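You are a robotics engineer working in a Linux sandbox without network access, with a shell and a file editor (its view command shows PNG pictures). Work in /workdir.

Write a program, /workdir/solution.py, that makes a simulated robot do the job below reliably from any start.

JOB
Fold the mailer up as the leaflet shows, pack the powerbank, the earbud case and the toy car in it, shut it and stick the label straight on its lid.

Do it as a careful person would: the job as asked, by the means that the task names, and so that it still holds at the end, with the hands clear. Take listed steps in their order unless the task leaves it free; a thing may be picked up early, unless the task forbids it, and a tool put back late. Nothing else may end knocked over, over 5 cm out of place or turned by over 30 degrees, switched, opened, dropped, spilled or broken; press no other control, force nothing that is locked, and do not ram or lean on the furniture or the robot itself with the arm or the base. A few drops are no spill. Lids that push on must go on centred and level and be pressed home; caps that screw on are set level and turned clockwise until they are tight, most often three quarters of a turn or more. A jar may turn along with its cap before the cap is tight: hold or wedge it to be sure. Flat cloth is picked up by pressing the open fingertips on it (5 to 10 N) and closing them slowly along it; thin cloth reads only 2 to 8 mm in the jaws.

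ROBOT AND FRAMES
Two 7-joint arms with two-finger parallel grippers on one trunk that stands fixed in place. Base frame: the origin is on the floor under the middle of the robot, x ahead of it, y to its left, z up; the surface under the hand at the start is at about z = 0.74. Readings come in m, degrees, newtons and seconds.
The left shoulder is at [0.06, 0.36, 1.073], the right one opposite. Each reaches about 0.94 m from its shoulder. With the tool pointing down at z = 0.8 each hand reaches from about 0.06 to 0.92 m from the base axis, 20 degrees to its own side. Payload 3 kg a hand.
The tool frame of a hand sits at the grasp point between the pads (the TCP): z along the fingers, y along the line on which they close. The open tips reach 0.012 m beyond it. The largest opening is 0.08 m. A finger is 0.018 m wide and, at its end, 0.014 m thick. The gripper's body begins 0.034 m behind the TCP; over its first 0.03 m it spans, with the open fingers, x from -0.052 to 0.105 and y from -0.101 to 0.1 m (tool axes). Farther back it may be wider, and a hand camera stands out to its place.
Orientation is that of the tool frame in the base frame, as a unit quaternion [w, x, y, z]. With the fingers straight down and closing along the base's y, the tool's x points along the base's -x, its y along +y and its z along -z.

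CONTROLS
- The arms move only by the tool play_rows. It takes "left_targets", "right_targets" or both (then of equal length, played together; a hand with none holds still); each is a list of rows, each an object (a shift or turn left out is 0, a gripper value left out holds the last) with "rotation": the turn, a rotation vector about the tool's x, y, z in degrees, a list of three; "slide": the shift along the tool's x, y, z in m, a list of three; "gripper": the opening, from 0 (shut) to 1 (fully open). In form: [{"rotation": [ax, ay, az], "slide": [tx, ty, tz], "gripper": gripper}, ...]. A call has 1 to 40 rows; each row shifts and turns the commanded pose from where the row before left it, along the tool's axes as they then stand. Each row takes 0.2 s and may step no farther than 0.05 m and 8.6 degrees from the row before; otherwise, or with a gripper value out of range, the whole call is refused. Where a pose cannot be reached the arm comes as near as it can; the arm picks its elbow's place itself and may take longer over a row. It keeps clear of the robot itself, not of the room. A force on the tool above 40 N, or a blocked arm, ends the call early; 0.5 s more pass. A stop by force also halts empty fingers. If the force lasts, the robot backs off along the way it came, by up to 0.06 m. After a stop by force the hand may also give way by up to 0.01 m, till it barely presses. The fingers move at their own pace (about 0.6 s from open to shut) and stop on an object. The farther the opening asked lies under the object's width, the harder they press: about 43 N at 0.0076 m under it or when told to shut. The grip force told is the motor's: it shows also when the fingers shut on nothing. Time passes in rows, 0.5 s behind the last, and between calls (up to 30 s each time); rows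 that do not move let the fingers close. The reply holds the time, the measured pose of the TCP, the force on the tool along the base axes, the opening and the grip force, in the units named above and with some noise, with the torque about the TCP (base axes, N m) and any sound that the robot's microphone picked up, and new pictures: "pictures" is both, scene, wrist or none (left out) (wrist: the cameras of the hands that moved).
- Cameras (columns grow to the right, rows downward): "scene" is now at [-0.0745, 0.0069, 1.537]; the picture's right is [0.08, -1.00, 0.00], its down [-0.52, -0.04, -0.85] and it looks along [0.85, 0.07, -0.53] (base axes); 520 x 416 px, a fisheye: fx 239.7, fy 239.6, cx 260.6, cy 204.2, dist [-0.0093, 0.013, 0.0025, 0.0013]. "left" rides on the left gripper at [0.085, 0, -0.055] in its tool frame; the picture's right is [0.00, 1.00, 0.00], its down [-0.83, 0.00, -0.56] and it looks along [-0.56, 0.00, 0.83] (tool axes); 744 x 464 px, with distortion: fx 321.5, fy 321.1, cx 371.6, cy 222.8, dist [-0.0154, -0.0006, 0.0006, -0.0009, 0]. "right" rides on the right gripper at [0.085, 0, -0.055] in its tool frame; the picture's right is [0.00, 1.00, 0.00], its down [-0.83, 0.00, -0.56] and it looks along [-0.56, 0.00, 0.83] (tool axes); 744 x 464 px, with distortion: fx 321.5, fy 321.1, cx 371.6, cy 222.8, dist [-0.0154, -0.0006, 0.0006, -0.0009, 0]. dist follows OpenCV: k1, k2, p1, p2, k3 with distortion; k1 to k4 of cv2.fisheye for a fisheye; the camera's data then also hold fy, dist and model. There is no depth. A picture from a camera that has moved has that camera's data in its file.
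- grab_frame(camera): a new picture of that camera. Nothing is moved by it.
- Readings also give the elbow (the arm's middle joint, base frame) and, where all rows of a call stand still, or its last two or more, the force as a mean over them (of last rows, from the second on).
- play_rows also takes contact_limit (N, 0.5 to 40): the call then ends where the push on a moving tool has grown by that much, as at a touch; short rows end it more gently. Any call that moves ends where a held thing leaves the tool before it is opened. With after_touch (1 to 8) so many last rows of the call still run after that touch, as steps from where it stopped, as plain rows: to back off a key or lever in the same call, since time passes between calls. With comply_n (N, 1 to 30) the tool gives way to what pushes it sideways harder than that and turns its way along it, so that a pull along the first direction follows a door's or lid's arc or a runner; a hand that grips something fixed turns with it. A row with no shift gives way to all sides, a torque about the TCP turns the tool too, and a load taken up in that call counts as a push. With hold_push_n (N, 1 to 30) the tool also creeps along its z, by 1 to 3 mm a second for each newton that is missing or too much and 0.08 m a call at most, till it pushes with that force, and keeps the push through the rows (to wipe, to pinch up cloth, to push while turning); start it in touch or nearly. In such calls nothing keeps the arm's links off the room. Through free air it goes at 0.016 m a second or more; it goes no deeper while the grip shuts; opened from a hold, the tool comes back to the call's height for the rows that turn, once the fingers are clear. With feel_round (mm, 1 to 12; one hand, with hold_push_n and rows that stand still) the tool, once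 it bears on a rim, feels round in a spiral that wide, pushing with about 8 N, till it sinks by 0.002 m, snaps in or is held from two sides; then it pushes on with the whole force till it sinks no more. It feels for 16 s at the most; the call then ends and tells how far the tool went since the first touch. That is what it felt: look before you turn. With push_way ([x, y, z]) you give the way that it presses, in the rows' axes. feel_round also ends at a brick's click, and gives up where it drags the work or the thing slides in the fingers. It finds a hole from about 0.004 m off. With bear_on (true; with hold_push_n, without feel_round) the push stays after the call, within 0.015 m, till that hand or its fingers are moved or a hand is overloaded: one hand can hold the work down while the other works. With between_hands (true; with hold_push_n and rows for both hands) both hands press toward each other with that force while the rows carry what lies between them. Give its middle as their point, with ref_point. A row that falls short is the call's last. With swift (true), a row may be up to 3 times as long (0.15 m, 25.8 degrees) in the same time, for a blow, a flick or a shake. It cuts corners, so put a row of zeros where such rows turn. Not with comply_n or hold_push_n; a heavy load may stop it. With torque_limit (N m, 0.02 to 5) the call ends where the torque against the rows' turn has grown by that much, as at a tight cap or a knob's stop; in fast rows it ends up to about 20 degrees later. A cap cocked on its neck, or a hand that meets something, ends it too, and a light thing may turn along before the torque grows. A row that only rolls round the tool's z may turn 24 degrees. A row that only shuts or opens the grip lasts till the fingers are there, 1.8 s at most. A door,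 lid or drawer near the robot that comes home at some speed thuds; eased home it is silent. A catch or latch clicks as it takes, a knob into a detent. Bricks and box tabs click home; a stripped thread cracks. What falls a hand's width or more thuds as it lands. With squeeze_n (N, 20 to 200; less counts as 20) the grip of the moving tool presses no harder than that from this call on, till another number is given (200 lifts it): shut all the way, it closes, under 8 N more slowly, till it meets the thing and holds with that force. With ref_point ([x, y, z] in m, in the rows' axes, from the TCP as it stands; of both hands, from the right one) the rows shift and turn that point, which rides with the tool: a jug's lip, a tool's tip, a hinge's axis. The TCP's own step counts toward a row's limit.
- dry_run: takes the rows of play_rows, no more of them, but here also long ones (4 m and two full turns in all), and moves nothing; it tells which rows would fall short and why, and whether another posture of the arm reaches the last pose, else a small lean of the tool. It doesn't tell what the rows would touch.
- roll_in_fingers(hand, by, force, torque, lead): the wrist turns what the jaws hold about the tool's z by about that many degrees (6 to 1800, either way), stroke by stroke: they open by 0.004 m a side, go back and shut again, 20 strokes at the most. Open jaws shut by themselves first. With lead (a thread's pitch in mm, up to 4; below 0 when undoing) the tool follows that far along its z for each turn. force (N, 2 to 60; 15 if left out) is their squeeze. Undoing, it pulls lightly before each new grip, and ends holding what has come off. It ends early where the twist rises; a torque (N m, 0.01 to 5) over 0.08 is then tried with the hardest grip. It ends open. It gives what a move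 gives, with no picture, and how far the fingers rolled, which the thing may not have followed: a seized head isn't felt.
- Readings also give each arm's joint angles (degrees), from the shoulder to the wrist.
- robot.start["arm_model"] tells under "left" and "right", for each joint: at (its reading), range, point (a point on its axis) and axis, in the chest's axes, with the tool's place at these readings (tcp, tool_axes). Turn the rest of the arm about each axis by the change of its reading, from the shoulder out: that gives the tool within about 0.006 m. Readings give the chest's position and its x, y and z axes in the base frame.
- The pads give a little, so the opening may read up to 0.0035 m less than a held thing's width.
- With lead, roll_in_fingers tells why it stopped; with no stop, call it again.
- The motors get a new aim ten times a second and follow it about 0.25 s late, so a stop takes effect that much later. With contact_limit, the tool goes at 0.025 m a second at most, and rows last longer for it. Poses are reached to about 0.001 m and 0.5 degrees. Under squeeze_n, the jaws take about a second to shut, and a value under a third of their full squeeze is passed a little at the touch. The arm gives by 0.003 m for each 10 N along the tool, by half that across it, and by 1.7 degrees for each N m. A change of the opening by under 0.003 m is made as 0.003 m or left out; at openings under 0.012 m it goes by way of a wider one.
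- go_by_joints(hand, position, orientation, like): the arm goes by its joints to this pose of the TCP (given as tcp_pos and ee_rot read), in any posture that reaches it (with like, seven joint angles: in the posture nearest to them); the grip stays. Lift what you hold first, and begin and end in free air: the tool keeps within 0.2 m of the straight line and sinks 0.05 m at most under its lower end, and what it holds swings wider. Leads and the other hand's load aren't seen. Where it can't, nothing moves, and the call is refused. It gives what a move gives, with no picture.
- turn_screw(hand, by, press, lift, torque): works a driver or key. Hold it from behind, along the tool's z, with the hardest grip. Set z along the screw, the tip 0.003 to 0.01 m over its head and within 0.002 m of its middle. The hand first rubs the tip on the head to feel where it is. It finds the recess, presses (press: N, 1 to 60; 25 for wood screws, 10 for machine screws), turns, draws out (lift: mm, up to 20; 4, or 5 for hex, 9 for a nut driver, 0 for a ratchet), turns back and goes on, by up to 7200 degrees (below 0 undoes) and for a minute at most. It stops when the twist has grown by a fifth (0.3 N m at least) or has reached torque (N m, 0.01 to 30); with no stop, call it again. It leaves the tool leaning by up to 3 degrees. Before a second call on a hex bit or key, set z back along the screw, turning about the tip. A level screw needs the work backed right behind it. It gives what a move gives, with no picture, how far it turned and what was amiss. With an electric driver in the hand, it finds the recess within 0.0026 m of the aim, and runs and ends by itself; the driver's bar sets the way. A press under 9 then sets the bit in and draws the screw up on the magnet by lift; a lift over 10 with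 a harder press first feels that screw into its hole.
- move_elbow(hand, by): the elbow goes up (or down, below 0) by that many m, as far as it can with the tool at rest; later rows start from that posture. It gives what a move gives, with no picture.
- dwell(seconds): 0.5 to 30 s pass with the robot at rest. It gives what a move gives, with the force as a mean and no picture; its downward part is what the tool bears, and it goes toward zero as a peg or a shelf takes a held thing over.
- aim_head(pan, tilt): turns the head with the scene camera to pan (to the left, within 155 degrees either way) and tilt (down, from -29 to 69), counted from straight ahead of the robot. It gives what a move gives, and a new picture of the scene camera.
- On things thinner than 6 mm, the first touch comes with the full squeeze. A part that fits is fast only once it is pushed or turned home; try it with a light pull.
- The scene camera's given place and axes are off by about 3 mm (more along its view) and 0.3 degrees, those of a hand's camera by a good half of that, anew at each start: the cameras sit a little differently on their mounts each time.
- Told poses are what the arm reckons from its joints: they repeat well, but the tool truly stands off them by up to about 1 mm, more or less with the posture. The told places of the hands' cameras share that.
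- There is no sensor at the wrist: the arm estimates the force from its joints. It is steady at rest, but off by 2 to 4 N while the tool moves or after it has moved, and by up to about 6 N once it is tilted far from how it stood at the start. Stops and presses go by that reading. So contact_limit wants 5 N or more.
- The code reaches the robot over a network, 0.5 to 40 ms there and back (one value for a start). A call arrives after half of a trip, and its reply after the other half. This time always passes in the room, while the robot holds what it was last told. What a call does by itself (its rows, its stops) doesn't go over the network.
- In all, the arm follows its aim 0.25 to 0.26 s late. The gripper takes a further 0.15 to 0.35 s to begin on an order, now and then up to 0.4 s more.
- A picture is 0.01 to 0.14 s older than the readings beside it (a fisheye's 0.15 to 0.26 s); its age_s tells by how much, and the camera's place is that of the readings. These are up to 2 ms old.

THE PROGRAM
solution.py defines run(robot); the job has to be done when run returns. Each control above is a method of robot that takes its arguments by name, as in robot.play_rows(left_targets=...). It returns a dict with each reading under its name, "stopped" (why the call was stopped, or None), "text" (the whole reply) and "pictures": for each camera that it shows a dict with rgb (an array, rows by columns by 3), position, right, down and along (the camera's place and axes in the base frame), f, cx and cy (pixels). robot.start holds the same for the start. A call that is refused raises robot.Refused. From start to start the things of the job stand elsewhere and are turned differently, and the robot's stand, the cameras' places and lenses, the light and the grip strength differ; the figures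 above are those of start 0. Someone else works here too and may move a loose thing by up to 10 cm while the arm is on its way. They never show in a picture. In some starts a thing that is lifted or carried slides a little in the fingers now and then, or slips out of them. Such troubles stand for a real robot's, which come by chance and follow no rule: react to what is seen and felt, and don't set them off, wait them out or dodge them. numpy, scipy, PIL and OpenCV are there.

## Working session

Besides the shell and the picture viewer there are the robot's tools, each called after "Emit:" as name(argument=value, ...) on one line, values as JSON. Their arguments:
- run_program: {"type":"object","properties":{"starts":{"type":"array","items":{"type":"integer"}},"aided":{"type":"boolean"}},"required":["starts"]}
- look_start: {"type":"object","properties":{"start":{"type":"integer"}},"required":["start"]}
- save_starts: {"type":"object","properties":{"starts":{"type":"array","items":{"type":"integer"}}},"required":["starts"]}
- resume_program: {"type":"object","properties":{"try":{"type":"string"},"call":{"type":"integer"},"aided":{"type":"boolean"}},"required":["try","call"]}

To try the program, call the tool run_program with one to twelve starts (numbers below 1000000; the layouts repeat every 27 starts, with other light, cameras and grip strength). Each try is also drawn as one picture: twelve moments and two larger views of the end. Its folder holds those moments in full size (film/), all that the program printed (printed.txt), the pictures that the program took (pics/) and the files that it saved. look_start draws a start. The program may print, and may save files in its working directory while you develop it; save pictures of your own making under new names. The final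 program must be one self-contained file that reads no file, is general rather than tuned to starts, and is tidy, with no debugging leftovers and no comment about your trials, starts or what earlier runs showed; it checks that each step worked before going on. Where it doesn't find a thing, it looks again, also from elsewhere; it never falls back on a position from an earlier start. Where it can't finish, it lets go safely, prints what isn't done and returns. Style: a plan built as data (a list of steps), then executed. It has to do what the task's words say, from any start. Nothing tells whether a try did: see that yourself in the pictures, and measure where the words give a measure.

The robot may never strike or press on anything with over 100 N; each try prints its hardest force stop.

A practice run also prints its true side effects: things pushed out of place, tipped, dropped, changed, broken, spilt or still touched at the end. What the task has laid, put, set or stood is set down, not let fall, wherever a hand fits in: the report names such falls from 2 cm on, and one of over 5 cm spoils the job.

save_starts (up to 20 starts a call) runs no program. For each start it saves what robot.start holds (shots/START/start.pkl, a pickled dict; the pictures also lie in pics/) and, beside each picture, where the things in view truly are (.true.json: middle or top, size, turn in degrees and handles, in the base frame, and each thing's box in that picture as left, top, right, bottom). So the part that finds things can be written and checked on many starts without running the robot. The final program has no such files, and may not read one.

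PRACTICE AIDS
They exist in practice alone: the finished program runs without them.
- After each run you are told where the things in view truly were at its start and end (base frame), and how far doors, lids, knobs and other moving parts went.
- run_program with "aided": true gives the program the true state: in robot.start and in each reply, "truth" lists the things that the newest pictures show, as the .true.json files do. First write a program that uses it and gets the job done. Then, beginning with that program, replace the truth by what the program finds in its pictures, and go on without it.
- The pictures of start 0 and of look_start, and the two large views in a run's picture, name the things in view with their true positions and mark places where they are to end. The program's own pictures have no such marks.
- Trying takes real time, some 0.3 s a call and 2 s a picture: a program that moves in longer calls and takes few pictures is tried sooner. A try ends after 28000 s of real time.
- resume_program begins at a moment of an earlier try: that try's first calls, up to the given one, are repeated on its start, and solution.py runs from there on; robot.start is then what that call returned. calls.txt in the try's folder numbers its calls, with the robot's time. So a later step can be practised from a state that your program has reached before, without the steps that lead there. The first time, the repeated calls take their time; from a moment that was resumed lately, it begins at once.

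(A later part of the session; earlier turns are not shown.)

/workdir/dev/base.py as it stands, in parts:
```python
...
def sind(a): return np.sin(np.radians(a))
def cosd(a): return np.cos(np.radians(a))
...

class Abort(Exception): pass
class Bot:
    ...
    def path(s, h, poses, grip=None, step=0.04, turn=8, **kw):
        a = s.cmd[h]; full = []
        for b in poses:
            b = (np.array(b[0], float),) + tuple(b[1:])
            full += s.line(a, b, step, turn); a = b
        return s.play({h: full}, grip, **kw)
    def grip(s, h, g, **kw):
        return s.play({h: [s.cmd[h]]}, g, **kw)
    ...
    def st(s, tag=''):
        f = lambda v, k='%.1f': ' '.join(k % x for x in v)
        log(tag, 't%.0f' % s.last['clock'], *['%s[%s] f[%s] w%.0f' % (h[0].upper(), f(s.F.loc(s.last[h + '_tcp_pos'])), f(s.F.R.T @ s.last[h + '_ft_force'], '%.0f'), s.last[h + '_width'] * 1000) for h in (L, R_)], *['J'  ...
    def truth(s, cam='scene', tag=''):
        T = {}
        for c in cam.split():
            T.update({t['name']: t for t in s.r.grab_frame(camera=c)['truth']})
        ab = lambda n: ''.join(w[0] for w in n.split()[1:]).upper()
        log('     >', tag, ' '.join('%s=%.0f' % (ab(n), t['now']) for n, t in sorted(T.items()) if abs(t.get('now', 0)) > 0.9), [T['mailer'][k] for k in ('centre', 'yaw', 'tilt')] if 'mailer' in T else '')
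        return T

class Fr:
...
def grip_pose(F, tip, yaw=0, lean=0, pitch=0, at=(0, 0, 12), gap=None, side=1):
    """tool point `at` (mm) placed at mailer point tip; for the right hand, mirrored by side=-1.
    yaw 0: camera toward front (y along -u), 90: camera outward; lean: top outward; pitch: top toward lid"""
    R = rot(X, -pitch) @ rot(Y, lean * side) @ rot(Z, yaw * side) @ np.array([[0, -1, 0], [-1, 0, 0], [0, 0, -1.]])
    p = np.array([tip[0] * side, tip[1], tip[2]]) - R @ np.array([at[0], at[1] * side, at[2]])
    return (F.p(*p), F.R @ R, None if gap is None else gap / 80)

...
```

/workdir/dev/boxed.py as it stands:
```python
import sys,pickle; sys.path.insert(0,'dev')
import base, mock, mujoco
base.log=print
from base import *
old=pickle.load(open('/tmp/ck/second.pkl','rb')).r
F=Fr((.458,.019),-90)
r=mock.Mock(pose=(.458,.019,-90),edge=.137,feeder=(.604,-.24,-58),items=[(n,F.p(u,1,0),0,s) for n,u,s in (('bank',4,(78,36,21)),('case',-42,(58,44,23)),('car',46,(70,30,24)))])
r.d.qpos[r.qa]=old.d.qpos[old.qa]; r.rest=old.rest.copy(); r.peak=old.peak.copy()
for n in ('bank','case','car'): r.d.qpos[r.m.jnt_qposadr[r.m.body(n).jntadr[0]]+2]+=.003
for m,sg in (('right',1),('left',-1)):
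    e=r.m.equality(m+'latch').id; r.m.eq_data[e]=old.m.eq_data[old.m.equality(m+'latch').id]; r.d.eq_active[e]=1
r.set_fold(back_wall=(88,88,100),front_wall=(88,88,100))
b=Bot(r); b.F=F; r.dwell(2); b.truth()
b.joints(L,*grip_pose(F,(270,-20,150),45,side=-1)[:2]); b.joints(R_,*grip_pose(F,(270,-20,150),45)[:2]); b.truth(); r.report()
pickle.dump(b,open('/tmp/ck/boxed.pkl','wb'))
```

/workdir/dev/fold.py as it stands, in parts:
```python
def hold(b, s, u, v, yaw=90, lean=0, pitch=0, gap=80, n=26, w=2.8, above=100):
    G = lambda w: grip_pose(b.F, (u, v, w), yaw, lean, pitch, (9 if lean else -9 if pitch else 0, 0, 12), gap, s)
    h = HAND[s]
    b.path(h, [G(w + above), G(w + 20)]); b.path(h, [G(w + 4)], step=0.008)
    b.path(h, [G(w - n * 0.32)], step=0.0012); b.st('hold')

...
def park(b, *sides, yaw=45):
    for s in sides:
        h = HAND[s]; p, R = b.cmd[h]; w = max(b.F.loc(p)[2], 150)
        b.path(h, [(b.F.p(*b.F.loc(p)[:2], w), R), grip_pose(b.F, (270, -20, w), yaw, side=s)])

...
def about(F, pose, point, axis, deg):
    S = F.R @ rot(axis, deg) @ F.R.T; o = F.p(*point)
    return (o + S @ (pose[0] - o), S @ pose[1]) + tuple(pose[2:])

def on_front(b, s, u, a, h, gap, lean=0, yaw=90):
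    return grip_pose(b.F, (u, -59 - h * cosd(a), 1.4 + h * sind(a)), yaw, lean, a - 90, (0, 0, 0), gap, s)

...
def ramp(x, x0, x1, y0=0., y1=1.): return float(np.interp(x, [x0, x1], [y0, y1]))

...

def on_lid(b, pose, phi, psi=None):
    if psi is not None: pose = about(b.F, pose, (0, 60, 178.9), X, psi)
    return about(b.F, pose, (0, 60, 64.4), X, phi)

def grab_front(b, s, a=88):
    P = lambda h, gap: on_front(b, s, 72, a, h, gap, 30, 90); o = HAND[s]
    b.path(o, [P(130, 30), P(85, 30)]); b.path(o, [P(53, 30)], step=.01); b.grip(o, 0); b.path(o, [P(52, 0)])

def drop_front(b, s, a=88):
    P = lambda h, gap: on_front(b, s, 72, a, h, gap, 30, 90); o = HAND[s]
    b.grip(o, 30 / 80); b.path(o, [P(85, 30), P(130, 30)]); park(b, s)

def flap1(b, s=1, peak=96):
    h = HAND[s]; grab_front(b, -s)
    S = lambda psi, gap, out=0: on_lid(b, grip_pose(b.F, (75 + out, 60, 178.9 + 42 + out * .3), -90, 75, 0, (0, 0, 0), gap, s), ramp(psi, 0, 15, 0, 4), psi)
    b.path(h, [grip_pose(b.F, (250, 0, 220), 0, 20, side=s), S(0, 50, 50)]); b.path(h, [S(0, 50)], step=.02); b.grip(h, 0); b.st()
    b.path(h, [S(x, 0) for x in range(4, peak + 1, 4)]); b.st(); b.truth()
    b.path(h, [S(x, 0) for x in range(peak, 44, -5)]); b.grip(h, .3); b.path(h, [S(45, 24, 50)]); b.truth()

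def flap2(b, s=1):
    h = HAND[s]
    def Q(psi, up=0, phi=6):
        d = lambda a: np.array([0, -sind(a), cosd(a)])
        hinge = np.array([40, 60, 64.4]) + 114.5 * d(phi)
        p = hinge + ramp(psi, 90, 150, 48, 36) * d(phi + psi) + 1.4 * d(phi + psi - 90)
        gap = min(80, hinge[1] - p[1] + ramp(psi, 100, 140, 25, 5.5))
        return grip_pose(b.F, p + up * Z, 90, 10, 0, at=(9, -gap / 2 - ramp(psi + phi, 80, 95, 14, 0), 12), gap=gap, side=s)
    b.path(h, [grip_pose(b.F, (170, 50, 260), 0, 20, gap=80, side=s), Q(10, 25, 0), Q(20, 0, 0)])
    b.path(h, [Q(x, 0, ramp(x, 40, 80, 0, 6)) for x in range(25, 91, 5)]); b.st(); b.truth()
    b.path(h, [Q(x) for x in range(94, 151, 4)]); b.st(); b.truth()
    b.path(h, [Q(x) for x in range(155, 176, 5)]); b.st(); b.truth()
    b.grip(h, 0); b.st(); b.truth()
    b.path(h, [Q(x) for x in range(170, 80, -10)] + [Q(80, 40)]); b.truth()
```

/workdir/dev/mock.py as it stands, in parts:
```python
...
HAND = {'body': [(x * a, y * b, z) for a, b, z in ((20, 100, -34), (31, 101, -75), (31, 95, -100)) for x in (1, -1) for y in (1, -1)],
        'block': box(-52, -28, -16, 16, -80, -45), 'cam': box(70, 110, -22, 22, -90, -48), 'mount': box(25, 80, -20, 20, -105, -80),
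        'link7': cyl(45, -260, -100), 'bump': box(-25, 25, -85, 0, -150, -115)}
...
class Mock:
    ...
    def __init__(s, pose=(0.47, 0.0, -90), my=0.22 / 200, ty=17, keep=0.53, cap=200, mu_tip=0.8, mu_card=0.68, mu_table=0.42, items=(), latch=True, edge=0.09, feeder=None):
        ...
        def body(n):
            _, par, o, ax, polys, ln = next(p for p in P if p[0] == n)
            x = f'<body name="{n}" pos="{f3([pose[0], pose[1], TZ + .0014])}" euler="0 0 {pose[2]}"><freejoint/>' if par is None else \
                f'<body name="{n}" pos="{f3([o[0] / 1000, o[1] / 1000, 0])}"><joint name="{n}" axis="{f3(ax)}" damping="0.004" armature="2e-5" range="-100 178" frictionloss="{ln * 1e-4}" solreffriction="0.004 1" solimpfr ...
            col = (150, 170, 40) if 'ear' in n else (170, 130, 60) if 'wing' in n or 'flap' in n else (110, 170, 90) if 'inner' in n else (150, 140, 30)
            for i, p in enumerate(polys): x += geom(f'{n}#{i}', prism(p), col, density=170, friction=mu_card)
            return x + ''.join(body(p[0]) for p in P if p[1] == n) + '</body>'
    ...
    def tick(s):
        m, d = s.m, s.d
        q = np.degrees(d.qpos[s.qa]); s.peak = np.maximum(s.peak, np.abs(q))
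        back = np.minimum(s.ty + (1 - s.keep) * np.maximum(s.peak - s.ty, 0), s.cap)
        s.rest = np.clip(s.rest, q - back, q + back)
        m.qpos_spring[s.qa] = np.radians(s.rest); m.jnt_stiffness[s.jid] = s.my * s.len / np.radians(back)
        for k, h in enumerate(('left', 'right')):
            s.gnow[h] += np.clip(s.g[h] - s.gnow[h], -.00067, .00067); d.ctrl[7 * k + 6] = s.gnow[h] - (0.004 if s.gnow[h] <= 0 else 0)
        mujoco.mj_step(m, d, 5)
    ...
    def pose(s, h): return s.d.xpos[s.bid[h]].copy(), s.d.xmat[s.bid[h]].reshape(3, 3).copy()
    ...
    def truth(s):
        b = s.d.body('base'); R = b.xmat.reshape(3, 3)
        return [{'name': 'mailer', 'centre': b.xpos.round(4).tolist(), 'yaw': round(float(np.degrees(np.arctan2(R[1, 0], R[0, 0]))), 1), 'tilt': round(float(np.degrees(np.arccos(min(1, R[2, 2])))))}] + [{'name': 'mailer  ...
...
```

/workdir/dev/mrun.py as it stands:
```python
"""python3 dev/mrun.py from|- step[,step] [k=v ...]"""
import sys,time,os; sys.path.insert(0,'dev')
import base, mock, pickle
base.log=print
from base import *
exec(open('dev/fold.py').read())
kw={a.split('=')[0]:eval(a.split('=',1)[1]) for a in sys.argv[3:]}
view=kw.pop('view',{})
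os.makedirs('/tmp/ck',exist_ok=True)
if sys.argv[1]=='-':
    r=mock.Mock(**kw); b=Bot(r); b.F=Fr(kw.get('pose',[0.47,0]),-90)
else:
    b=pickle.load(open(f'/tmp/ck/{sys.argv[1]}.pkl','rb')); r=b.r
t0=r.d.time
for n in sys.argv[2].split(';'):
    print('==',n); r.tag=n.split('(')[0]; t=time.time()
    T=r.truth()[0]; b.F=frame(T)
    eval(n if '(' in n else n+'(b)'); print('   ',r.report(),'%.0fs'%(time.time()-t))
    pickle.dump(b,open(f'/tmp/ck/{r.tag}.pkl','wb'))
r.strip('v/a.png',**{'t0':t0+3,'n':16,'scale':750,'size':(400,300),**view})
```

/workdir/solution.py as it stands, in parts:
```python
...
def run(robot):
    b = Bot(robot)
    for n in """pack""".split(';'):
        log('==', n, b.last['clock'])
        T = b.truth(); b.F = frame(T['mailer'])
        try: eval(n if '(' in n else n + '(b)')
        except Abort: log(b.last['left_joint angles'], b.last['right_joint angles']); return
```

View /workdir/v/a.png

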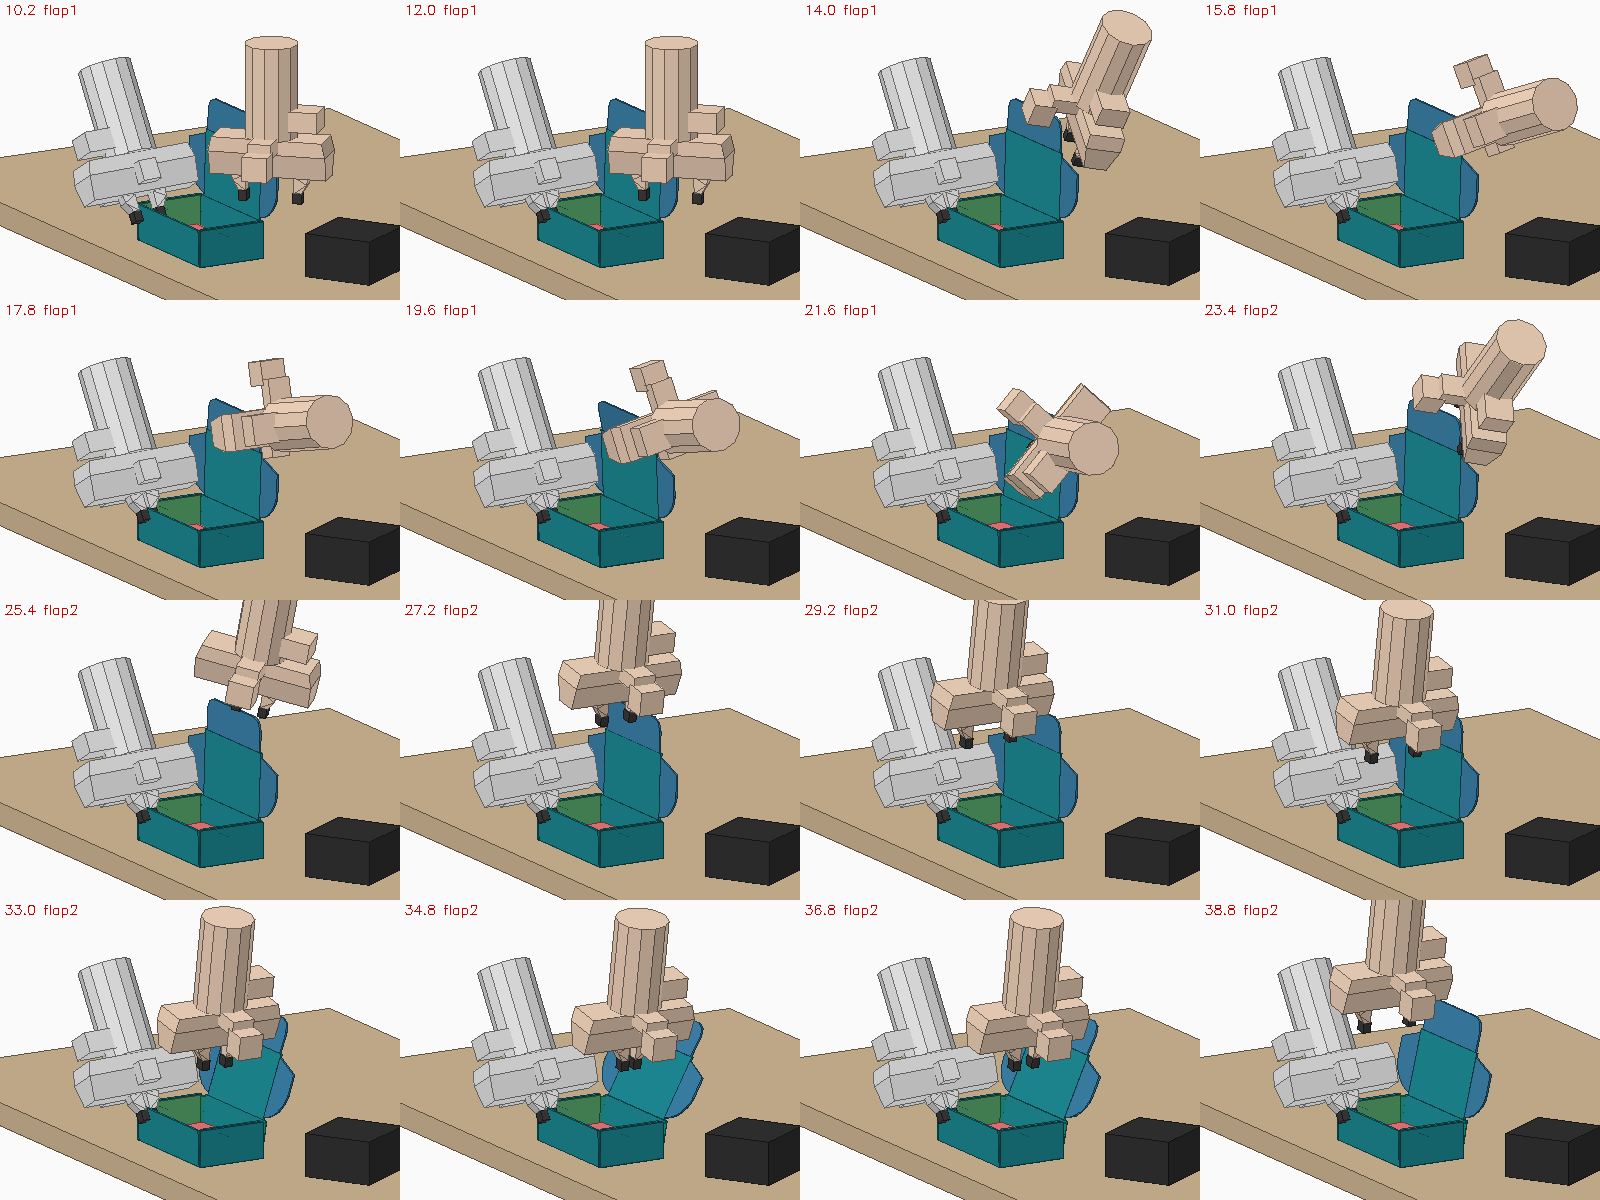

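```bash
cd /workdir && python3 - <<'E'
s=open('dev/fold.py').read()
s=s.replace("h = HAND[s]; grab_front(b, -s)\n    S =","h = HAND[s]\n    S =").replace("ramp(psi, 100, 140, 25, 5.5)","ramp(psi, 80, 110, 25, 7)")
open('dev/fold.py','w').write(s)
s=open('dev/mock.py').read()
s=s.replace("d.ctrl[7 * k + 6] = s.gnow[h] - (0.004 if s.gnow[h] <= 0 else 0)","d.ctrl[7 * k + 6] = s.gnow[h] - (0.004 if s.gnow[h] <= 0 and d.joint(h + 'f0').qpos[0] > .002 else 0)").replace('armature="2e-5"','armature="1e-4"')
open('dev/mock.py','w').write(s)
E
python3 dev/boxed.py >/dev/null; python3 dev/mrun.py boxed "flap1;flap2" "view=dict(el=10,az=-80,scale=700,at=(0,0,170),hide=('L.',))" 2>&1 | sed -E 's/[LR](BE|FE|IW|OW|WT)=[0-9]+ //g'| cut -c1-600
```

```text
== flap1
 t14 L[-270.0 -20.0 162.0] f[0 0 0] w80 R[75.0 60.0 220.9] f[-0 0 0] w3
 t19 L[-270.0 -20.0 162.0] f[0 0 0] w80 R[74.9 10.5 171.2] f[1 -1 -0] w2
     >  BW=91 FW=88 L=12 TF=84 [[0.4832, 0.0193, 0.7431], -89.2, 2]
     >  BW=91 FW=88 TF=40 [[0.4815, 0.0188, 0.7414], -90.3, 0]
    R.tip|tuck flap:13.1@12.9-22.3 peak {'l': 0, 'r': 3}
    {'lim': (15, 'lJ4=159@10.0'), 'arm': (0.276, 'body-cam@16.4'), 'err': (0, 'r@9.6')} gap 1000  4s
== flap2
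 t32 L[-270.0 -44.9 162.0] f[0 0 0] w80 R[33.3 -33.7 189.9] f[0 -2 6] w67
     >  BW=91 FW=88 L=4 TF=89 [[0.4816, 0.0188, 0.7414], -90.3, 0]
 t35 L[-270.0 -44.9 162.0] f[0 0 0] w80 R[33.3 20.3 161.0] f[0 -1 5] w23
     >  BW=88 FW=88 TF=146 [[0.4817, 0.0188, 0.743], -90.3, 2]
 t37 L[-270.0 -44.9 162.0] f[0 0 0] w80 R[33.3 43.2 157.1] f[0 -1 5] w8
     >  BW=86 FW=88 L=-1 TF=148 [[0.4821, 0.0187, 0.7472], -90.3, 6]
 t37 L[-270.0 -44.9 162.0] f[0 0 0] w80 R[33.3 43.2 157.0] f[0 -1 4] w-0
     >  BW=84 FW=88 L=-2 TF=147 [[0.4818, 0.0187, 0.7446], -90.3, 3]
     >  BW=84 FW=88 TF=76 [[0.4817, 0.0187, 0.7414], -90.3, 0]
    R.tip|tuck flap:6.5@28.9-39.2 peak {'l': 0, 'r': 9}
    {'lim': (15, 'lJ4=159@23.4'), 'arm': (0.176, 'wrist-wrist@38.2'), 'err': (0, 'r@39.8')} gap 1000  2s
```

View /workdir/v/a.png

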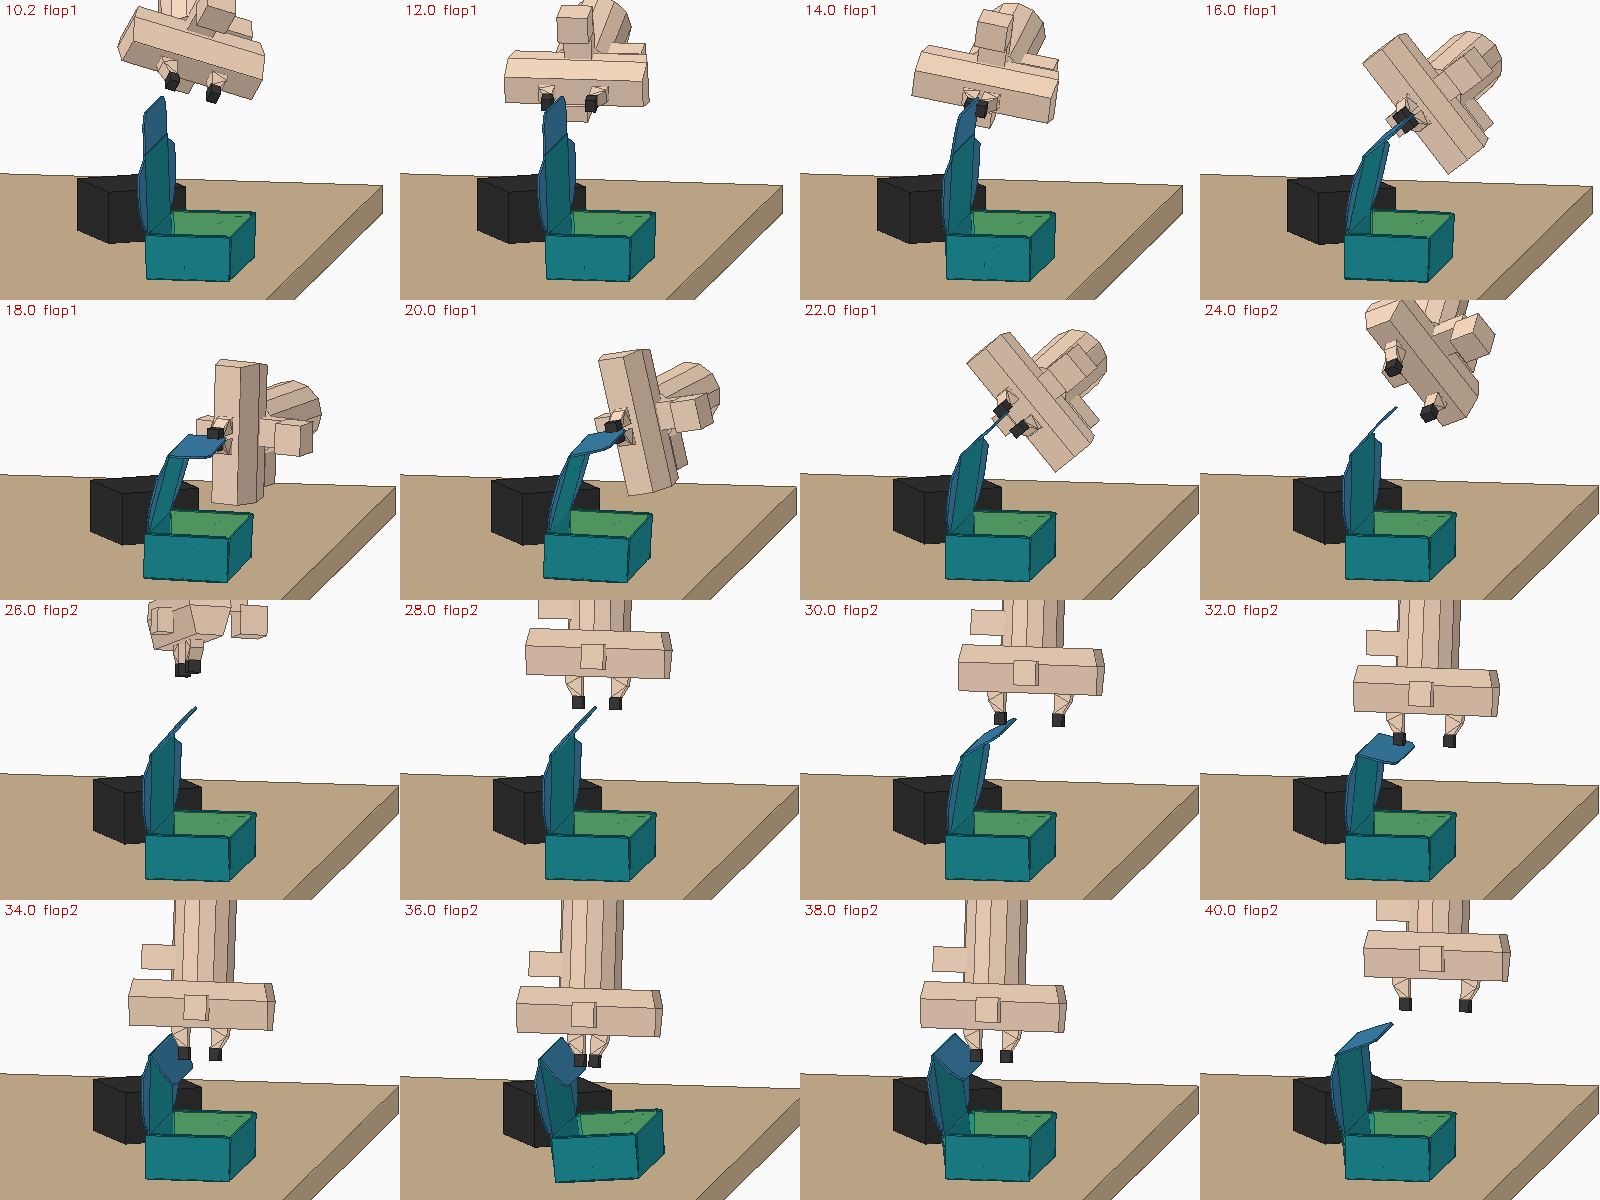

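```bash
cd /workdir && python3 - <<'E'
s=open('dev/fold.py').read()
s=s[:s.index('def flap2')]
s=s.replace("ramp(psi, 0, 15, 0, 4), psi)","ramp(psi, 0, 15, 0, 9), psi, ramp(psi, 0, 10, 0, 1.2))")
s=s.replace("def on_lid(b, pose, phi, psi=None):","def on_lid(b, pose, phi, psi=None, down=0):").replace("    return about(b.F, pose, (0, 60, 64.4), X, phi)","    return about(b.F, (pose[0] - Z * down / 1000,) + pose[1:], (0, 60, 64.4), X, phi)")
s+='''def curl(b, s, hinge, e0, a, yaw, lean, r, back=0, gap=None):
    d = lambda a: cosd(a) * e0 - sind(a) * Y
    edge = ramp(a, 85, 95, 14, 0)
    p = np.array(hinge) + (r + edge) * d(a) + 1.4 * d(a - 90)
    if gap is None: gap = np.clip(hinge[1] - p[1] + ramp(a, 90, 115, 18, 3), 0, 80) if a > 90 else r + 18
    R = grip_pose(Fr((0, 0), 0), (0, 0, 0), yaw, lean)[1]
    return grip_pose(b.F, p + back * e0, yaw, lean, 0, at=(-9 * np.sign(R[:, 0] @ e0), -np.sign(R[1, 1]) * (gap / 2 + edge), 12), gap=gap, side=s)

def flap2(b, s=1):
    h = HAND[s]
    Q = lambda a, back=0: curl(b, s, (20, 60 - ramp(a, 30, 80, 0, 12) + ramp(a, 110, 170, 0, 12), 178.6), Z, a, -90, 10, 36, back)
    b.path(h, [grip_pose(b.F, (150, 50, 270), -90, 30, gap=80, side=s), Q(10, 25), Q(20)])
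    b.path(h, [Q(x) for x in range(25, 91, 5)]); b.st(); b.truth()
    b.path(h, [Q(x) for x in range(94, 151, 4)]); b.st(); b.truth()
    b.path(h, [Q(x) for x in range(155, 176, 5)]); b.grip(h, 0); b.st(); b.truth()
    b.path(h, [Q(x) for x in range(170, 70, -8)] + [Q(70, 40)]); b.truth()
    b.path(h, [grip_pose(b.F, (220, 90, 240), -90, 30, side=s)])

def W(b, s, a, back=0, gap=None): return curl(b, s, (92, 60 - ramp(a, 0, 20, 0, 10) + ramp(a, 60, 120, 0, 10), 64.4 + ramp(a, 60, 170, 62, 82)), X, a, -90, 72, 33, back, gap)

def wing(b, s):
    h = HAND[s]; Q = lambda *a: W(b, s, *a)
    b.path(h, [grip_pose(b.F, (240, 90, 200), -45, 30, side=s), Q(-20, 50), Q(-20)])
    b.path(h, [Q(x) for x in range(-10, 91, 5)]); b.st(); b.truth()
    b.path(h, [Q(x) for x in range(94, 151, 4)]); b.st(); b.truth()
    b.path(h, [Q(x) for x in range(155, 176, 5)]); b.grip(h, 0); b.st(); b.truth()

def unwing(b, s):
    b.path(HAND[s], [W(b, s, x) for x in range(170, 70, -8)] + [W(b, s, 70, 40)]); b.truth()
'''
open('dev/fold.py','w').write(s)
E
python3 dev/mrun.py boxed "flap1;flap2;grab_front(b,-1);wing(b,1);drop_front(b,-1);wing(b,-1);unwing(b,1);unwing(b,-1)" "view=dict(el=50,az=0,scale=600,at=(0,0,120),n=20)" 2>&1 | sed -E 's/[LR](BE|FE|IW|OW|WT)=[0-9]+ //g'| cut -c1-600
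```

```text
== flap1
 t14 L[-270.0 -20.0 162.0] f[0 0 0] w80 R[75.0 60.0 220.9] f[-0 0 0] w3
 t19 L[-270.0 -20.0 162.0] f[0 0 0] w80 R[74.8 0.1 169.1] f[-1 -7 17] w3
     >  BW=89 FW=88 L=13 TF=88 [[0.4613, 0.0192, 0.7414], -89.1, 0]
     >  BW=91 FW=88 TF=43 [[0.4608, 0.0189, 0.7414], -89.8, 0]
    R.tip|tuck flap:20.7@12.9-22.4 R.body|right wall top:20.1@18.2-19.2 peak {'l': 0, 'r': 20}
    {'lim': (15, 'lJ4=159@10.0'), 'arm': (0.276, 'body-cam@16.4'), 'err': (0, 'r@9.6')} gap 1000  4s
== flap2
 t30 L[-270.2 -21.9 162.0] f[0 0 0] w80 R[13.3 38.8 194.5] f[0 -1 4] w54
     >  BW=91 FW=88 L=6 TF=80 [[0.4608, 0.0189, 0.7414], -89.8, 0]
 t33 L[-270.2 -21.9 162.0] f[0 0 0] w80 R[13.4 47.6 163.6] f[0 -1 6] w23
     >  BW=90 FW=88 L=1 TF=145 [[0.4608, 0.0189, 0.7414], -89.8, 0]
 t36 L[-270.2 -21.9 162.0] f[0 0 0] w80 R[13.3 59.3 157.2] f[0 0 3] w3
     >  BW=90 FW=88 TF=180 [[0.461, 0.0189, 0.7414], -89.7, 0]
     >  BW=90 FW=88 L=1 TF=95 [[0.4614, 0.0188, 0.7414], -89.7, 0]
    R.tip|tuck flap:6.7@27.7-37.5 R.tip|lid:13.2@32.7-37.1 peak {'l': 0, 'r': 8}
    {'lim': (0, 'rJ7=119@26.2'), 'arm': (0.131, 'body-cam@31.0'), 'err': (1, 'r@26.2')} gap 1000  2s
== grab_front(b,-1)
    L.body|tuck flap:4.9@42.1-42.1 L.tip|left inner wall:10.3@43.6-43.8 L.fing|left inner wall:11.8@43.8-44.5 L.tip|front wall:4.9@44.6-45.8 peak {'l': 21, 'r': 0}
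    {'lim': (13, 'lJ4=161@41.2'), 'arm': (0.232, 'wrist-cam@44.0'), 'err': (0, 'r@45.6')} gap 1000  1s
== wing(b,1)
 t54 L[-79.6 -60.8 54.3] f[-3 0 2] w3 R[108.4 47.6 126.9] f[3 1 -1] w51
     >  BW=92 FW=89 RLW=84 TF=92 [[0.4616, 0.0125, 0.745], -89.5, 2]
 t58 L[-81.2 -60.9 55.1] f[-9 -1 4] w3 R[81.2 53.4 138.7] f[9 3 2] w22
     >  BW=92 FW=89 L=3 RLW=115 TF=92 [[0.4653, 0.0161, 0.7504], -86.0, 5]
 t60 L[-81.5 -61.8 55.1] f[-10 -5 4] w3 R[77.1 60.7 142.8] f[11 6 4] w3
     >  BW=92 FW=90 RLW=178 TF=92 [[0.4627, 0.0158, 0.7528], -86.8, 6]
    L.tip|front wall:16.6@45.9-59.9 R.tip|right lid wing:17.1@50.2-59.9 R.tip|lid:25.8@55.5-59.9 peak {'l': 14, 'r': 18}
    {'lim': (28, 'lJ4=146@56.8'), 'arm': (0.163, 'wrist-cam@58.4'), 'err': (0, 'r@59.6')} gap 1000  2s
== drop_front(b,-1)
    R.tip|lid:20.4@60.0-63.9 R.tip|right lid wing:15.2@60.0-63.9 L.body|tuck flap:2.6@61.0-62.0 peak {'l': 12, 'r': 13}
    {'lim': (12, 'lJ4=162@62.8'), 'arm': (0.158, 'wrist-cam@60.4'), 'err': (0, 'r@63.6')} gap 100 L.body-R.body@61.2 1s
== wing(b,-1)
 t73 L[-113.3 46.7 127.7] f[-18 -4 1] w51 R[97.5 53.5 141.5] f[18 4 -2] w3
     >  BW=90 FW=90 LLW=3 L=-4 RLW=178 TF=81 [[0.4599, 0.0195, 0.7512], -85.7, 5]
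 t77 L[-85.3 51.6 138.9] f[-22 -5 1] w20 R[98.8 53.8 141.4] f[22 5 -3] w3
     >  BW=89 FW=90 LLW=29 L=-7 RLW=180 TF=82 [[0.4708, 0.0112, 0.7496], -90.3, 8]
 t79 L[-74.5 59.0 141.7] f[-3 -2 0] w0 R[92.9 52.9 141.2] f[3 2 -2] w3
     >  BW=88 FW=90 LLW=52 L=-5 RLW=179 TF=82 [[0.4699, 0.0159, 0.7492], -90.6, 7]
    R.tip|lid:21.1@64.0-79.0 R.tip|right lid wing:18.1@64.0-79.0 L.tip|left lid wing:8.5@69.6-77.1 L.fing|left lid wing:1.8@71.5-72.4 L.body|left lid wing:22.3@72.3-79.0 L.tip|lid:13.5@77.2-77.6 peak {'l': 30, 'r': 29}
    {'lim': (14, 'lJ4=160@64.0'), 'arm': (0.188, 'cam-cam@78.0'), 'err': (0, 'r@78.8')} gap 1000  3s
== unwing(b,1)
     >  BW=88 FW=90 LLW=30 L=2 RLW=94 TF=82 [[0.4638, 0.0028, 0.7414], -86.5, 0]
    R.tip|lid:5.6@79.1-80.4 R.tip|right lid wing:4.5@79.1-80.9 L.body|left lid wing:3.2@79.1-82.5 peak {'l': 4, 'r': 5}
    {'lim': (39, 'rJ4=135@82.4'), 'arm': (0.186, 'cam-cam@79.2'), 'err': (0, 'r@82.4')} gap 1000  2s
== unwing(b,-1)
     >  BW=89 FW=89 LLW=22 L=1 RLW=94 TF=82 [[0.4449, -0.033, 0.7414], -75.5, 0]
    L.body|left lid wing:3.5@82.6-83.6 L.tip|lid:0.6@83.5-83.5 L.tip|left lid wing:3.2@83.6-84.5 peak {'l': 4, 'r': 0}
    {'lim': (35, 'lJ4=139@85.8'), 'arm': (0.252, 'cam-cam@83.0'), 'err': (0, 'r@86.2')} gap 1000  1s
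```

```bash
cd /workdir && python3 - <<'E'
s=open('dev/fold.py').read()
s=s.replace("(75 + out, 60, 178.9 + 42 + out * .3), -90, 75,","(78 + out, 60, 178.9 + 42 + out * .3), -90, 84,").replace("def flap1(b, s=1, peak=96)","def flap1(b, s=1, peak=92)")
s=s.replace("(20, 60 - ramp(a, 30, 80, 0, 12) + ramp(a, 110, 170, 0, 12), 178.6), Z, a, -90, 10, 36, back)","(50, 60 - ramp(a, 30, 80, 0, 12) + ramp(a, 110, 170, 0, 12), 178.6), Z, a, 90, 22, 33, back)").replace("grip_pose(b.F, (150, 50, 270), -90, 30, gap=80, side=s), Q(10, 25)","grip_pose(b.F, (170, 40, 270), 0, 30, gap=80, side=s), Q(10, 25)").replace("grip_pose(b.F, (220, 90, 240), -90, 30, side=s)","grip_pose(b.F, (220, 90, 240), 20, 30, side=s)")
open('dev/fold.py','w').write(s)
E
python3 dev/mrun.py boxed "grab_front(b,-1);flap1;flap2;wing(b,1);drop_front(b,-1);wing(b,-1);unwing(b,1);unwing(b,-1)" "view=dict(el=50,az=0,scale=600,at=(0,0,120),n=20)" 2>&1 | sed -E 's/[LR](BE|FE|IW|OW|WT)=[0-9]+ //g'| cut -c1-600
```

```text
== grab_front(b,-1)
    L.tip|front wall:3.6@10.9-12.1 peak {'l': 3, 'r': 0}
    {'lim': (12, 'lJ4=162@7.6'), 'arm': (0.216, 'wrist-wrist@8.8'), 'err': (0, 'r@9.6')} gap 1000  0s
== flap1
 t19 L[-72.1 -60.8 53.8] f[-0 0 1] w3 R[78.0 60.0 220.9] f[0 0 0] w2
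 t24 L[-72.0 -60.8 53.6] f[-0 0 1] w3 R[78.0 0.7 169.3] f[0 -1 5] w3
     >  BW=88 FW=88 L=11 TF=91 [[0.458, 0.019, 0.7414], -90.0, 0]
     >  BW=90 FW=88 TF=44 [[0.458, 0.019, 0.7414], -90.0, 0]
    L.tip|front wall:3.7@12.2-28.1 R.tip|tuck flap:7.5@18.2-27.3 peak {'l': 3, 'r': 8}
    {'lim': (17, 'rJ4=157@12.2'), 'arm': (0.139, 'wrist-cam@20.6'), 'err': (0, 'r@27.8')} gap 100 L.body-R.body@20.6 3s
== flap2
 t36 L[-72.0 -60.8 53.4] f[-0 0 0] w3 R[46.3 40.3 195.6] f[0 -1 4] w51
     >  BW=90 FW=88 L=7 TF=81 [[0.458, 0.019, 0.7414], -90.0, 0]
 t40 L[-72.0 -60.8 53.4] f[0 0 0] w3 R[46.4 48.4 167.5] f[0 -1 7] w21
     >  BW=89 FW=88 L=2 TF=144 [[0.458, 0.019, 0.7414], -90.0, 0]
 t42 L[-72.0 -60.8 53.4] f[0 0 0] w3 R[46.4 59.5 161.5] f[0 1 4] w3
     >  BW=89 FW=88 L=2 TF=180 [[0.4581, 0.019, 0.7414], -90.0, 0]
     >  BW=89 FW=88 L=1 TF=95 [[0.4577, 0.019, 0.7414], -90.0, 0]
    L.tip|front wall:6.6@28.2-47.8 R.tip|tuck flap:9.6@33.9-44.0 R.tip|lid:11.4@38.0-43.6 L.body|tuck flap:2.5@40.1-40.1 peak {'l': 3, 'r': 10}
    {'lim': (25, 'rJ4=149@28.2'), 'arm': (0.068, 'wrist-body@45.0'), 'err': (0, 'r@47.8')} gap 100 L.body-R.body@34.2 2s
== wing(b,1)
 t57 L[-72.9 -60.5 54.0] f[-3 0 2] w3 R[108.4 47.6 126.9] f[3 1 -1] w51
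     >  BW=92 FW=89 RLW=84 TF=93 [[0.4582, 0.0194, 0.7451], -89.8, 2]
 t60 L[-74.5 -60.6 55.2] f[-9 -0 5] w3 R[81.2 53.4 138.7] f[9 3 2] w22
     >  BW=92 FW=89 L=3 RLW=114 TF=92 [[0.4616, 0.0231, 0.7504], -86.3, 5]
 t63 L[-74.8 -61.5 55.3] f[-10 -4 5] w3 R[77.0 60.7 142.7] f[11 6 4] w3
     >  BW=92 FW=90 RLW=178 TF=92 [[0.4591, 0.0228, 0.7527], -87.1, 6]
    L.tip|front wall:16.9@47.9-62.5 R.tip|right lid wing:17.1@52.8-62.5 R.tip|lid:25.7@58.1-62.5 peak {'l': 15, 'r': 18}
    {'lim': (28, 'lJ4=146@48.0'), 'arm': (0.157, 'wrist-cam@60.8'), 'err': (0, 'r@62.4')} gap 1000  2s
== drop_front(b,-1)
    R.tip|lid:23.0@62.6-66.5 R.tip|right lid wing:15.1@62.6-66.5 L.body|tuck flap:3.2@63.6-64.8 peak {'l': 12, 'r': 13}
    {'lim': (11, 'lJ4=163@65.4'), 'arm': (0.151, 'wrist-cam@63.0'), 'err': (0, 'r@66.2')} gap 100 L.body-R.body@63.0 1s
== wing(b,-1)
 t76 L[-113.4 46.6 127.7] f[-18 -4 1] w51 R[97.6 53.6 141.5] f[18 4 -2] w3
     >  BW=90 FW=90 LLW=3 L=-4 RLW=178 TF=81 [[0.4562, 0.0264, 0.7512], -86.0, 5]
 t79 L[-85.3 51.6 138.9] f[-22 -5 1] w20 R[98.8 53.9 141.4] f[22 5 -4] w3
     >  BW=89 FW=90 LLW=29 L=-7 RLW=180 TF=82 [[0.4671, 0.0181, 0.7495], -90.6, 8]
 t82 L[-74.4 59.0 141.7] f[-3 -2 0] w0 R[92.8 52.9 141.2] f[3 2 -2] w3
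     >  BW=88 FW=90 LLW=52 L=-5 RLW=180 TF=82 [[0.4662, 0.0228, 0.7492], -90.7, 8]
    R.tip|lid:21.5@66.6-81.6 R.tip|right lid wing:18.5@66.6-81.6 L.tip|left lid wing:8.6@72.2-79.9 L.fing|left lid wing:1.3@73.9-74.8 L.body|left lid wing:22.3@74.9-81.6 L.tip|lid:13.9@79.8-80.3 peak {'l': 31, 'r': 31}
    {'lim': (13, 'lJ4=161@66.6'), 'arm': (0.188, 'cam-cam@80.6'), 'err': (0, 'r@81.4')} gap 1000  3s
== unwing(b,1)
     >  BW=88 FW=90 LLW=31 L=2 RLW=94 TF=82 [[0.4601, 0.0102, 0.7414], -86.8, 0]
    R.tip|lid:5.3@81.7-83.0 R.tip|right lid wing:4.5@81.7-84.0 L.body|left lid wing:3.0@81.7-85.1 peak {'l': 4, 'r': 4}
    {'lim': (39, 'rJ4=135@84.6'), 'arm': (0.186, 'cam-cam@81.8'), 'err': (0, 'r@85.0')} gap 1000  2s
== unwing(b,-1)
     >  BW=89 FW=89 LLW=23 L=1 RLW=94 TF=82 [[0.4413, -0.0245, 0.7414], -75.8, 0]
    L.body|left lid wing:2.8@85.2-86.0 L.tip|lid:1.0@86.1-86.2 L.tip|left lid wing:1.1@86.5-87.0 peak {'l': 3, 'r': 0}
    {'lim': (35, 'lJ4=139@88.4'), 'arm': (0.252, 'cam-cam@85.6'), 'err': (0, 'r@88.8')} gap 1000  1s
```

```bash
cd /workdir && sed -i 's/64.4 + ramp(a, 60, 170, 62, 82))/64.4 + 72)/' dev/fold.py
python3 dev/mrun.py flap2 "wing(b,1);drop_front(b,-1);wing(b,-1);unwing(b,1);unwing(b,-1)" "view=dict(el=80,az=0,scale=900,at=(0,20,120),n=20,hide=('cam','mount','flap'))" 2>&1 | sed -E 's/[LR](BE|FE|IW|OW|WT)=[0-9]+ //g'| cut -c1-600
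```

```text
== wing(b,1)
 t57 L[-72.7 -60.5 53.7] f[-3 0 1] w3 R[108.5 47.6 131.6] f[3 0 -0] w51
     >  BW=92 FW=88 L=3 RLW=85 TF=93 [[0.4582, 0.0196, 0.743], -89.7, 1]
 t60 L[-73.5 -60.6 53.7] f[-6 -0 0] w3 R[80.5 52.9 132.1] f[7 1 2] w21
     >  BW=92 FW=88 L=2 RLW=135 TF=92 [[0.461, 0.024, 0.743], -87.1, 1]
 t63 L[-73.9 -61.2 53.7] f[-8 -3 0] w3 R[75.9 60.0 132.2] f[8 3 2] w3
     >  BW=92 FW=89 RLW=180 TF=92 [[0.4587, 0.0242, 0.743], -88.0, 1]
    L.tip|front wall:15.7@47.9-62.5 R.tip|right lid wing:12.1@52.8-62.5 R.tip|lid:13.2@58.3-62.5 peak {'l': 9, 'r': 10}
    {'lim': (28, 'lJ4=146@48.0'), 'arm': (0.156, 'wrist-cam@60.8'), 'err': (0, 'r@62.4')} gap 100 L.body-R.body@60.4 2s
== drop_front(b,-1)
    R.tip|lid:14.3@62.6-66.5 R.tip|right lid wing:10.6@62.6-66.5 L.body|tuck flap:3.6@63.6-64.7 peak {'l': 8, 'r': 9}
    {'lim': (11, 'lJ4=163@65.8'), 'arm': (0.153, 'wrist-cam@63.0'), 'err': (0, 'r@66.2')} gap 100 L.body-R.body@62.6 1s
== wing(b,-1)
 t76 L[-108.4 47.5 131.6] f[-3 0 -0] w51 R[87.7 57.1 131.4] f[3 -0 -1] w3
     >  BW=91 FW=89 LLW=84 L=-1 RLW=179 TF=83 [[0.4587, 0.0291, 0.7421], -89.6, 1]
 t80 L[-79.6 52.2 131.6] f[-4 -2 -0] w21 R[88.1 57.5 131.4] f[4 2 -1] w3
     >  BW=90 FW=89 LLW=144 L=-1 RLW=178 TF=83 [[0.462, 0.0304, 0.742], -91.6, 1]
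 t82 L[-74.2 59.0 131.6] f[-3 -2 -0] w3 R[87.6 57.6 131.4] f[2 2 -1] w3
     >  BW=90 FW=89 LLW=180 RLW=179 TF=83 [[0.461, 0.03, 0.742], -91.0, 1]
    R.tip|lid:13.6@66.6-81.8 R.tip|right lid wing:12.5@66.6-81.8 L.tip|left lid wing:9.3@72.3-81.8 L.tip|lid:7.2@79.7-81.8 peak {'l': 5, 'r': 6}
    {'lim': (14, 'lJ4=160@66.6'), 'arm': (0.183, 'cam-cam@81.0'), 'err': (0, 'r@81.8')} gap 1000  3s
== unwing(b,1)
     >  BW=90 FW=89 LLW=180 RLW=95 TF=84 [[0.4622, 0.0284, 0.7417], -90.2, 0]
    L.tip|lid:9.8@81.9-85.3 R.tip|lid:7.3@81.9-82.2 R.tip|right lid wing:6.5@81.9-83.8 L.tip|left lid wing:9.1@81.9-85.3 peak {'l': 9, 'r': 8}
    {'lim': (37, 'rJ4=137@85.2'), 'arm': (0.175, 'cam-cam@82.4'), 'err': (0, 'r@85.2')} gap 1000  1s
== unwing(b,-1)
     >  BW=90 FW=89 LLW=95 RLW=94 TF=84 [[0.4668, 0.0223, 0.7414], -89.4, 0]
    L.tip|lid:4.2@85.4-86.5 L.tip|left lid wing:6.5@85.4-87.1 peak {'l': 4, 'r': 0}
    {'lim': (37, 'rJ4=137@85.4'), 'arm': (0.259, 'cam-cam@85.8'), 'err': (0, 'r@88.6')} gap 1000  1s
```

```bash
cd /workdir && python3 - <<'E'
s=open('dev/fold.py').read()
s=s.replace("b.grip(o, 30 / 80); b.path(o, [P(85, 30), P(130, 30)]); park(b, s)","b.grip(o, 30 / 80); b.path(o, [P(87, 30), on_front(b, s, 150, a, 95, 30, 30, 90)]); park(b, s)")
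s=s.replace("def on_lid(","def on_lid(")
a,c=s.split("def on_lid(")
c=c.replace("b.truth()","b.truth('scene left right')")
open('dev/fold.py','w').write(a+"def on_lid("+c)
s=open('dev/base.py').read()
s=s.replace("if abs(t.get('now', 0)) > 0.9)","if abs(t.get('now', 0)) > 0.9 and ab(n)[1:] not in HIDE)").replace("class Abort","HIDE = ('BE', 'FE', 'IW', 'OW', 'WT')\nclass Abort")
open('dev/base.py','w').write(s)
E
dev/mk "grab_front(b,-1);flap1;flap2;wing(b,1);drop_front(b,-1);wing(b,-1);unwing(b,1);unwing(b,-1)"; sed -i "s/T = b.truth(); b.F = frame(T\['mailer'\])/T = b.truth('scene left right'); b.F = frame(T['mailer']) if 'mailer' in T else b.F/" solution.py dev/mk
```

```text
(no output)
```

Emit:
resume_program(try="038_start25", call=330, aided=true)

```text
start 25: the program ran to its end; ended at 577 s after 99 calls; force stops 0; side effects: none; picture: runs/039_start25/film.png
truly, at the start (base frame, m): mailer middle [0.426, 0.036, 0.741], turned -91.0 degrees; powerbank middle [0.518, 0.45, 0.75], turned 143.0 degrees; mailer inside top [0.43, 0.036, 0.743], turned -91.0 degrees; earbud case middle [0.543, 0.284, 0.751], turned 46.0 degrees; toy car middle [0.377, 0.463, 0.752], turned 3.0 degrees; label middle [0.57, -0.261, 0.815], turned -58.0 degrees; mailer lid middle [0.605, 0.033, 0.741], turned to -0.0 degrees (shut 90.0, open 0.0); mailer back wall middle [0.516, 0.035, 0.741], turned to -0.0 degrees (shut 90.0, open 0.0); mailer right lid wing middle [0.604, -0.082, 0.741], turned to 0.0 degrees (shut 90.0, open 0.0); mailer right back ear middle [0.513, -0.092, 0.741], turned to 0.0 degrees (shut 90.0, open 0.0); mailer tuck flap middle [0.691, 0.032, 0.741], turned to -0.0 degrees (shut 90.0, open 0.0); mailer left lid wing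 middle [0.608, 0.148, 0.741], turned to 0.0 degrees (shut 90.0, open 0.0); mailer left back ear middle [0.517, 0.161, 0.741], turned to 0.0 degrees (shut 90.0, open 0.0); mailer right outer wall middle [0.424, -0.099, 0.741], turned to -0.0 degrees (shut 90.0, open 0.0); mailer right wall top middle [0.423, -0.134, 0.741], turned to 0.0 degrees (shut 90.0, open 0.0); label feeder middle [0.604, -0.24, 0.777], turned -58.0 degrees
truly, at the end (base frame, m): mailer middle [0.47, 0.021, 0.741], turned -90.0 degrees; powerbank middle [0.467, 0.018, 0.753], turned -180.0 degrees; mailer inside top [0.474, 0.021, 0.743], turned -90.0 degrees; earbud case middle [0.467, 0.063, 0.754], turned 1.0 degrees; toy car middle [0.469, -0.023, 0.755], turned -1.0 degrees; label middle [0.57, -0.261, 0.815], turned -58.0 degrees; mailer right lid wing middle [0.506, -0.066, 0.863], turned to 103.4 degrees (shut 90.0, open 0.0); mailer left lid wing middle [0.506, 0.108, 0.863], turned to 101.0 degrees (shut 90.0, open 0.0); mailer right wall top middle [0.469, -0.079, 0.805], turned to 80.2 degrees (shut 90.0, open 0.0); mailer left wall top middle [0.47, 0.121, 0.805], turned to 80.4 degrees (shut 90.0, open 0.0); mailer right outer wall middle [0.469, -0.083, 0.773], turned to 89.6 degrees (shut 90.0, open 0.0); mailer right inner wall middle [0.469, -0.076, 0.775], turned to 99.1 degrees (shut 90.0, open 0.0); mailer left outer wall middle [0.47, 0.124, 0.773], turned to 89.6 degrees (shut 90.0, open 0.0); mailer left inner wall middle [0.47, 0.117, 0.775], turned to 98.9 degrees (shut 90.0, open 0.0); mailer right front ear middle [0.436, -0.079, 0.772], turned to 89.5 degrees (shut 90.0, open 0.0); mailer left front ear middle [0.437, 0.121, 0.772], turned to 89.5 degrees (shut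 90.0, open 0.0)
truly, parts that move: mailer lid turns from 90 (shut) to 0 (open) degrees: -0 at the start, -1.9 to 7.8 on the way, -0.3 at the end; mailer back wall turns from 90 (shut) to 0 (open) degrees: -0 at the start, -0 to 91.1 on the way, 90.1 at the end; mailer right lid wing turns from 90 (shut) to 0 (open) degrees: 0 at the start, -0.2 to 172 on the way, 103.4 at the end; mailer right back ear turns from 90 (shut) to 0 (open) degrees: 0 at the start, 0 to 89.5 on the way, 89.5 at the end; mailer tuck flap turns from 90 (shut) to 0 (open) degrees: -0 at the start, -0 to 172 on the way, 96.2 at the end; mailer left lid wing turns from 90 (shut) to 0 (open) degrees: 0 at the start, 0 to 172 on the way, 101 at the end; mailer left back ear turns from 90 (shut) to 0 (open) degrees: 0 at the start, 0 to 89.5 on the way, 89.5 at the end; mailer right outer wall turns from 90 (shut) to 0 (open) degrees: -0 at the start, -0 to 89.6 on the way, 89.6 at the end
```

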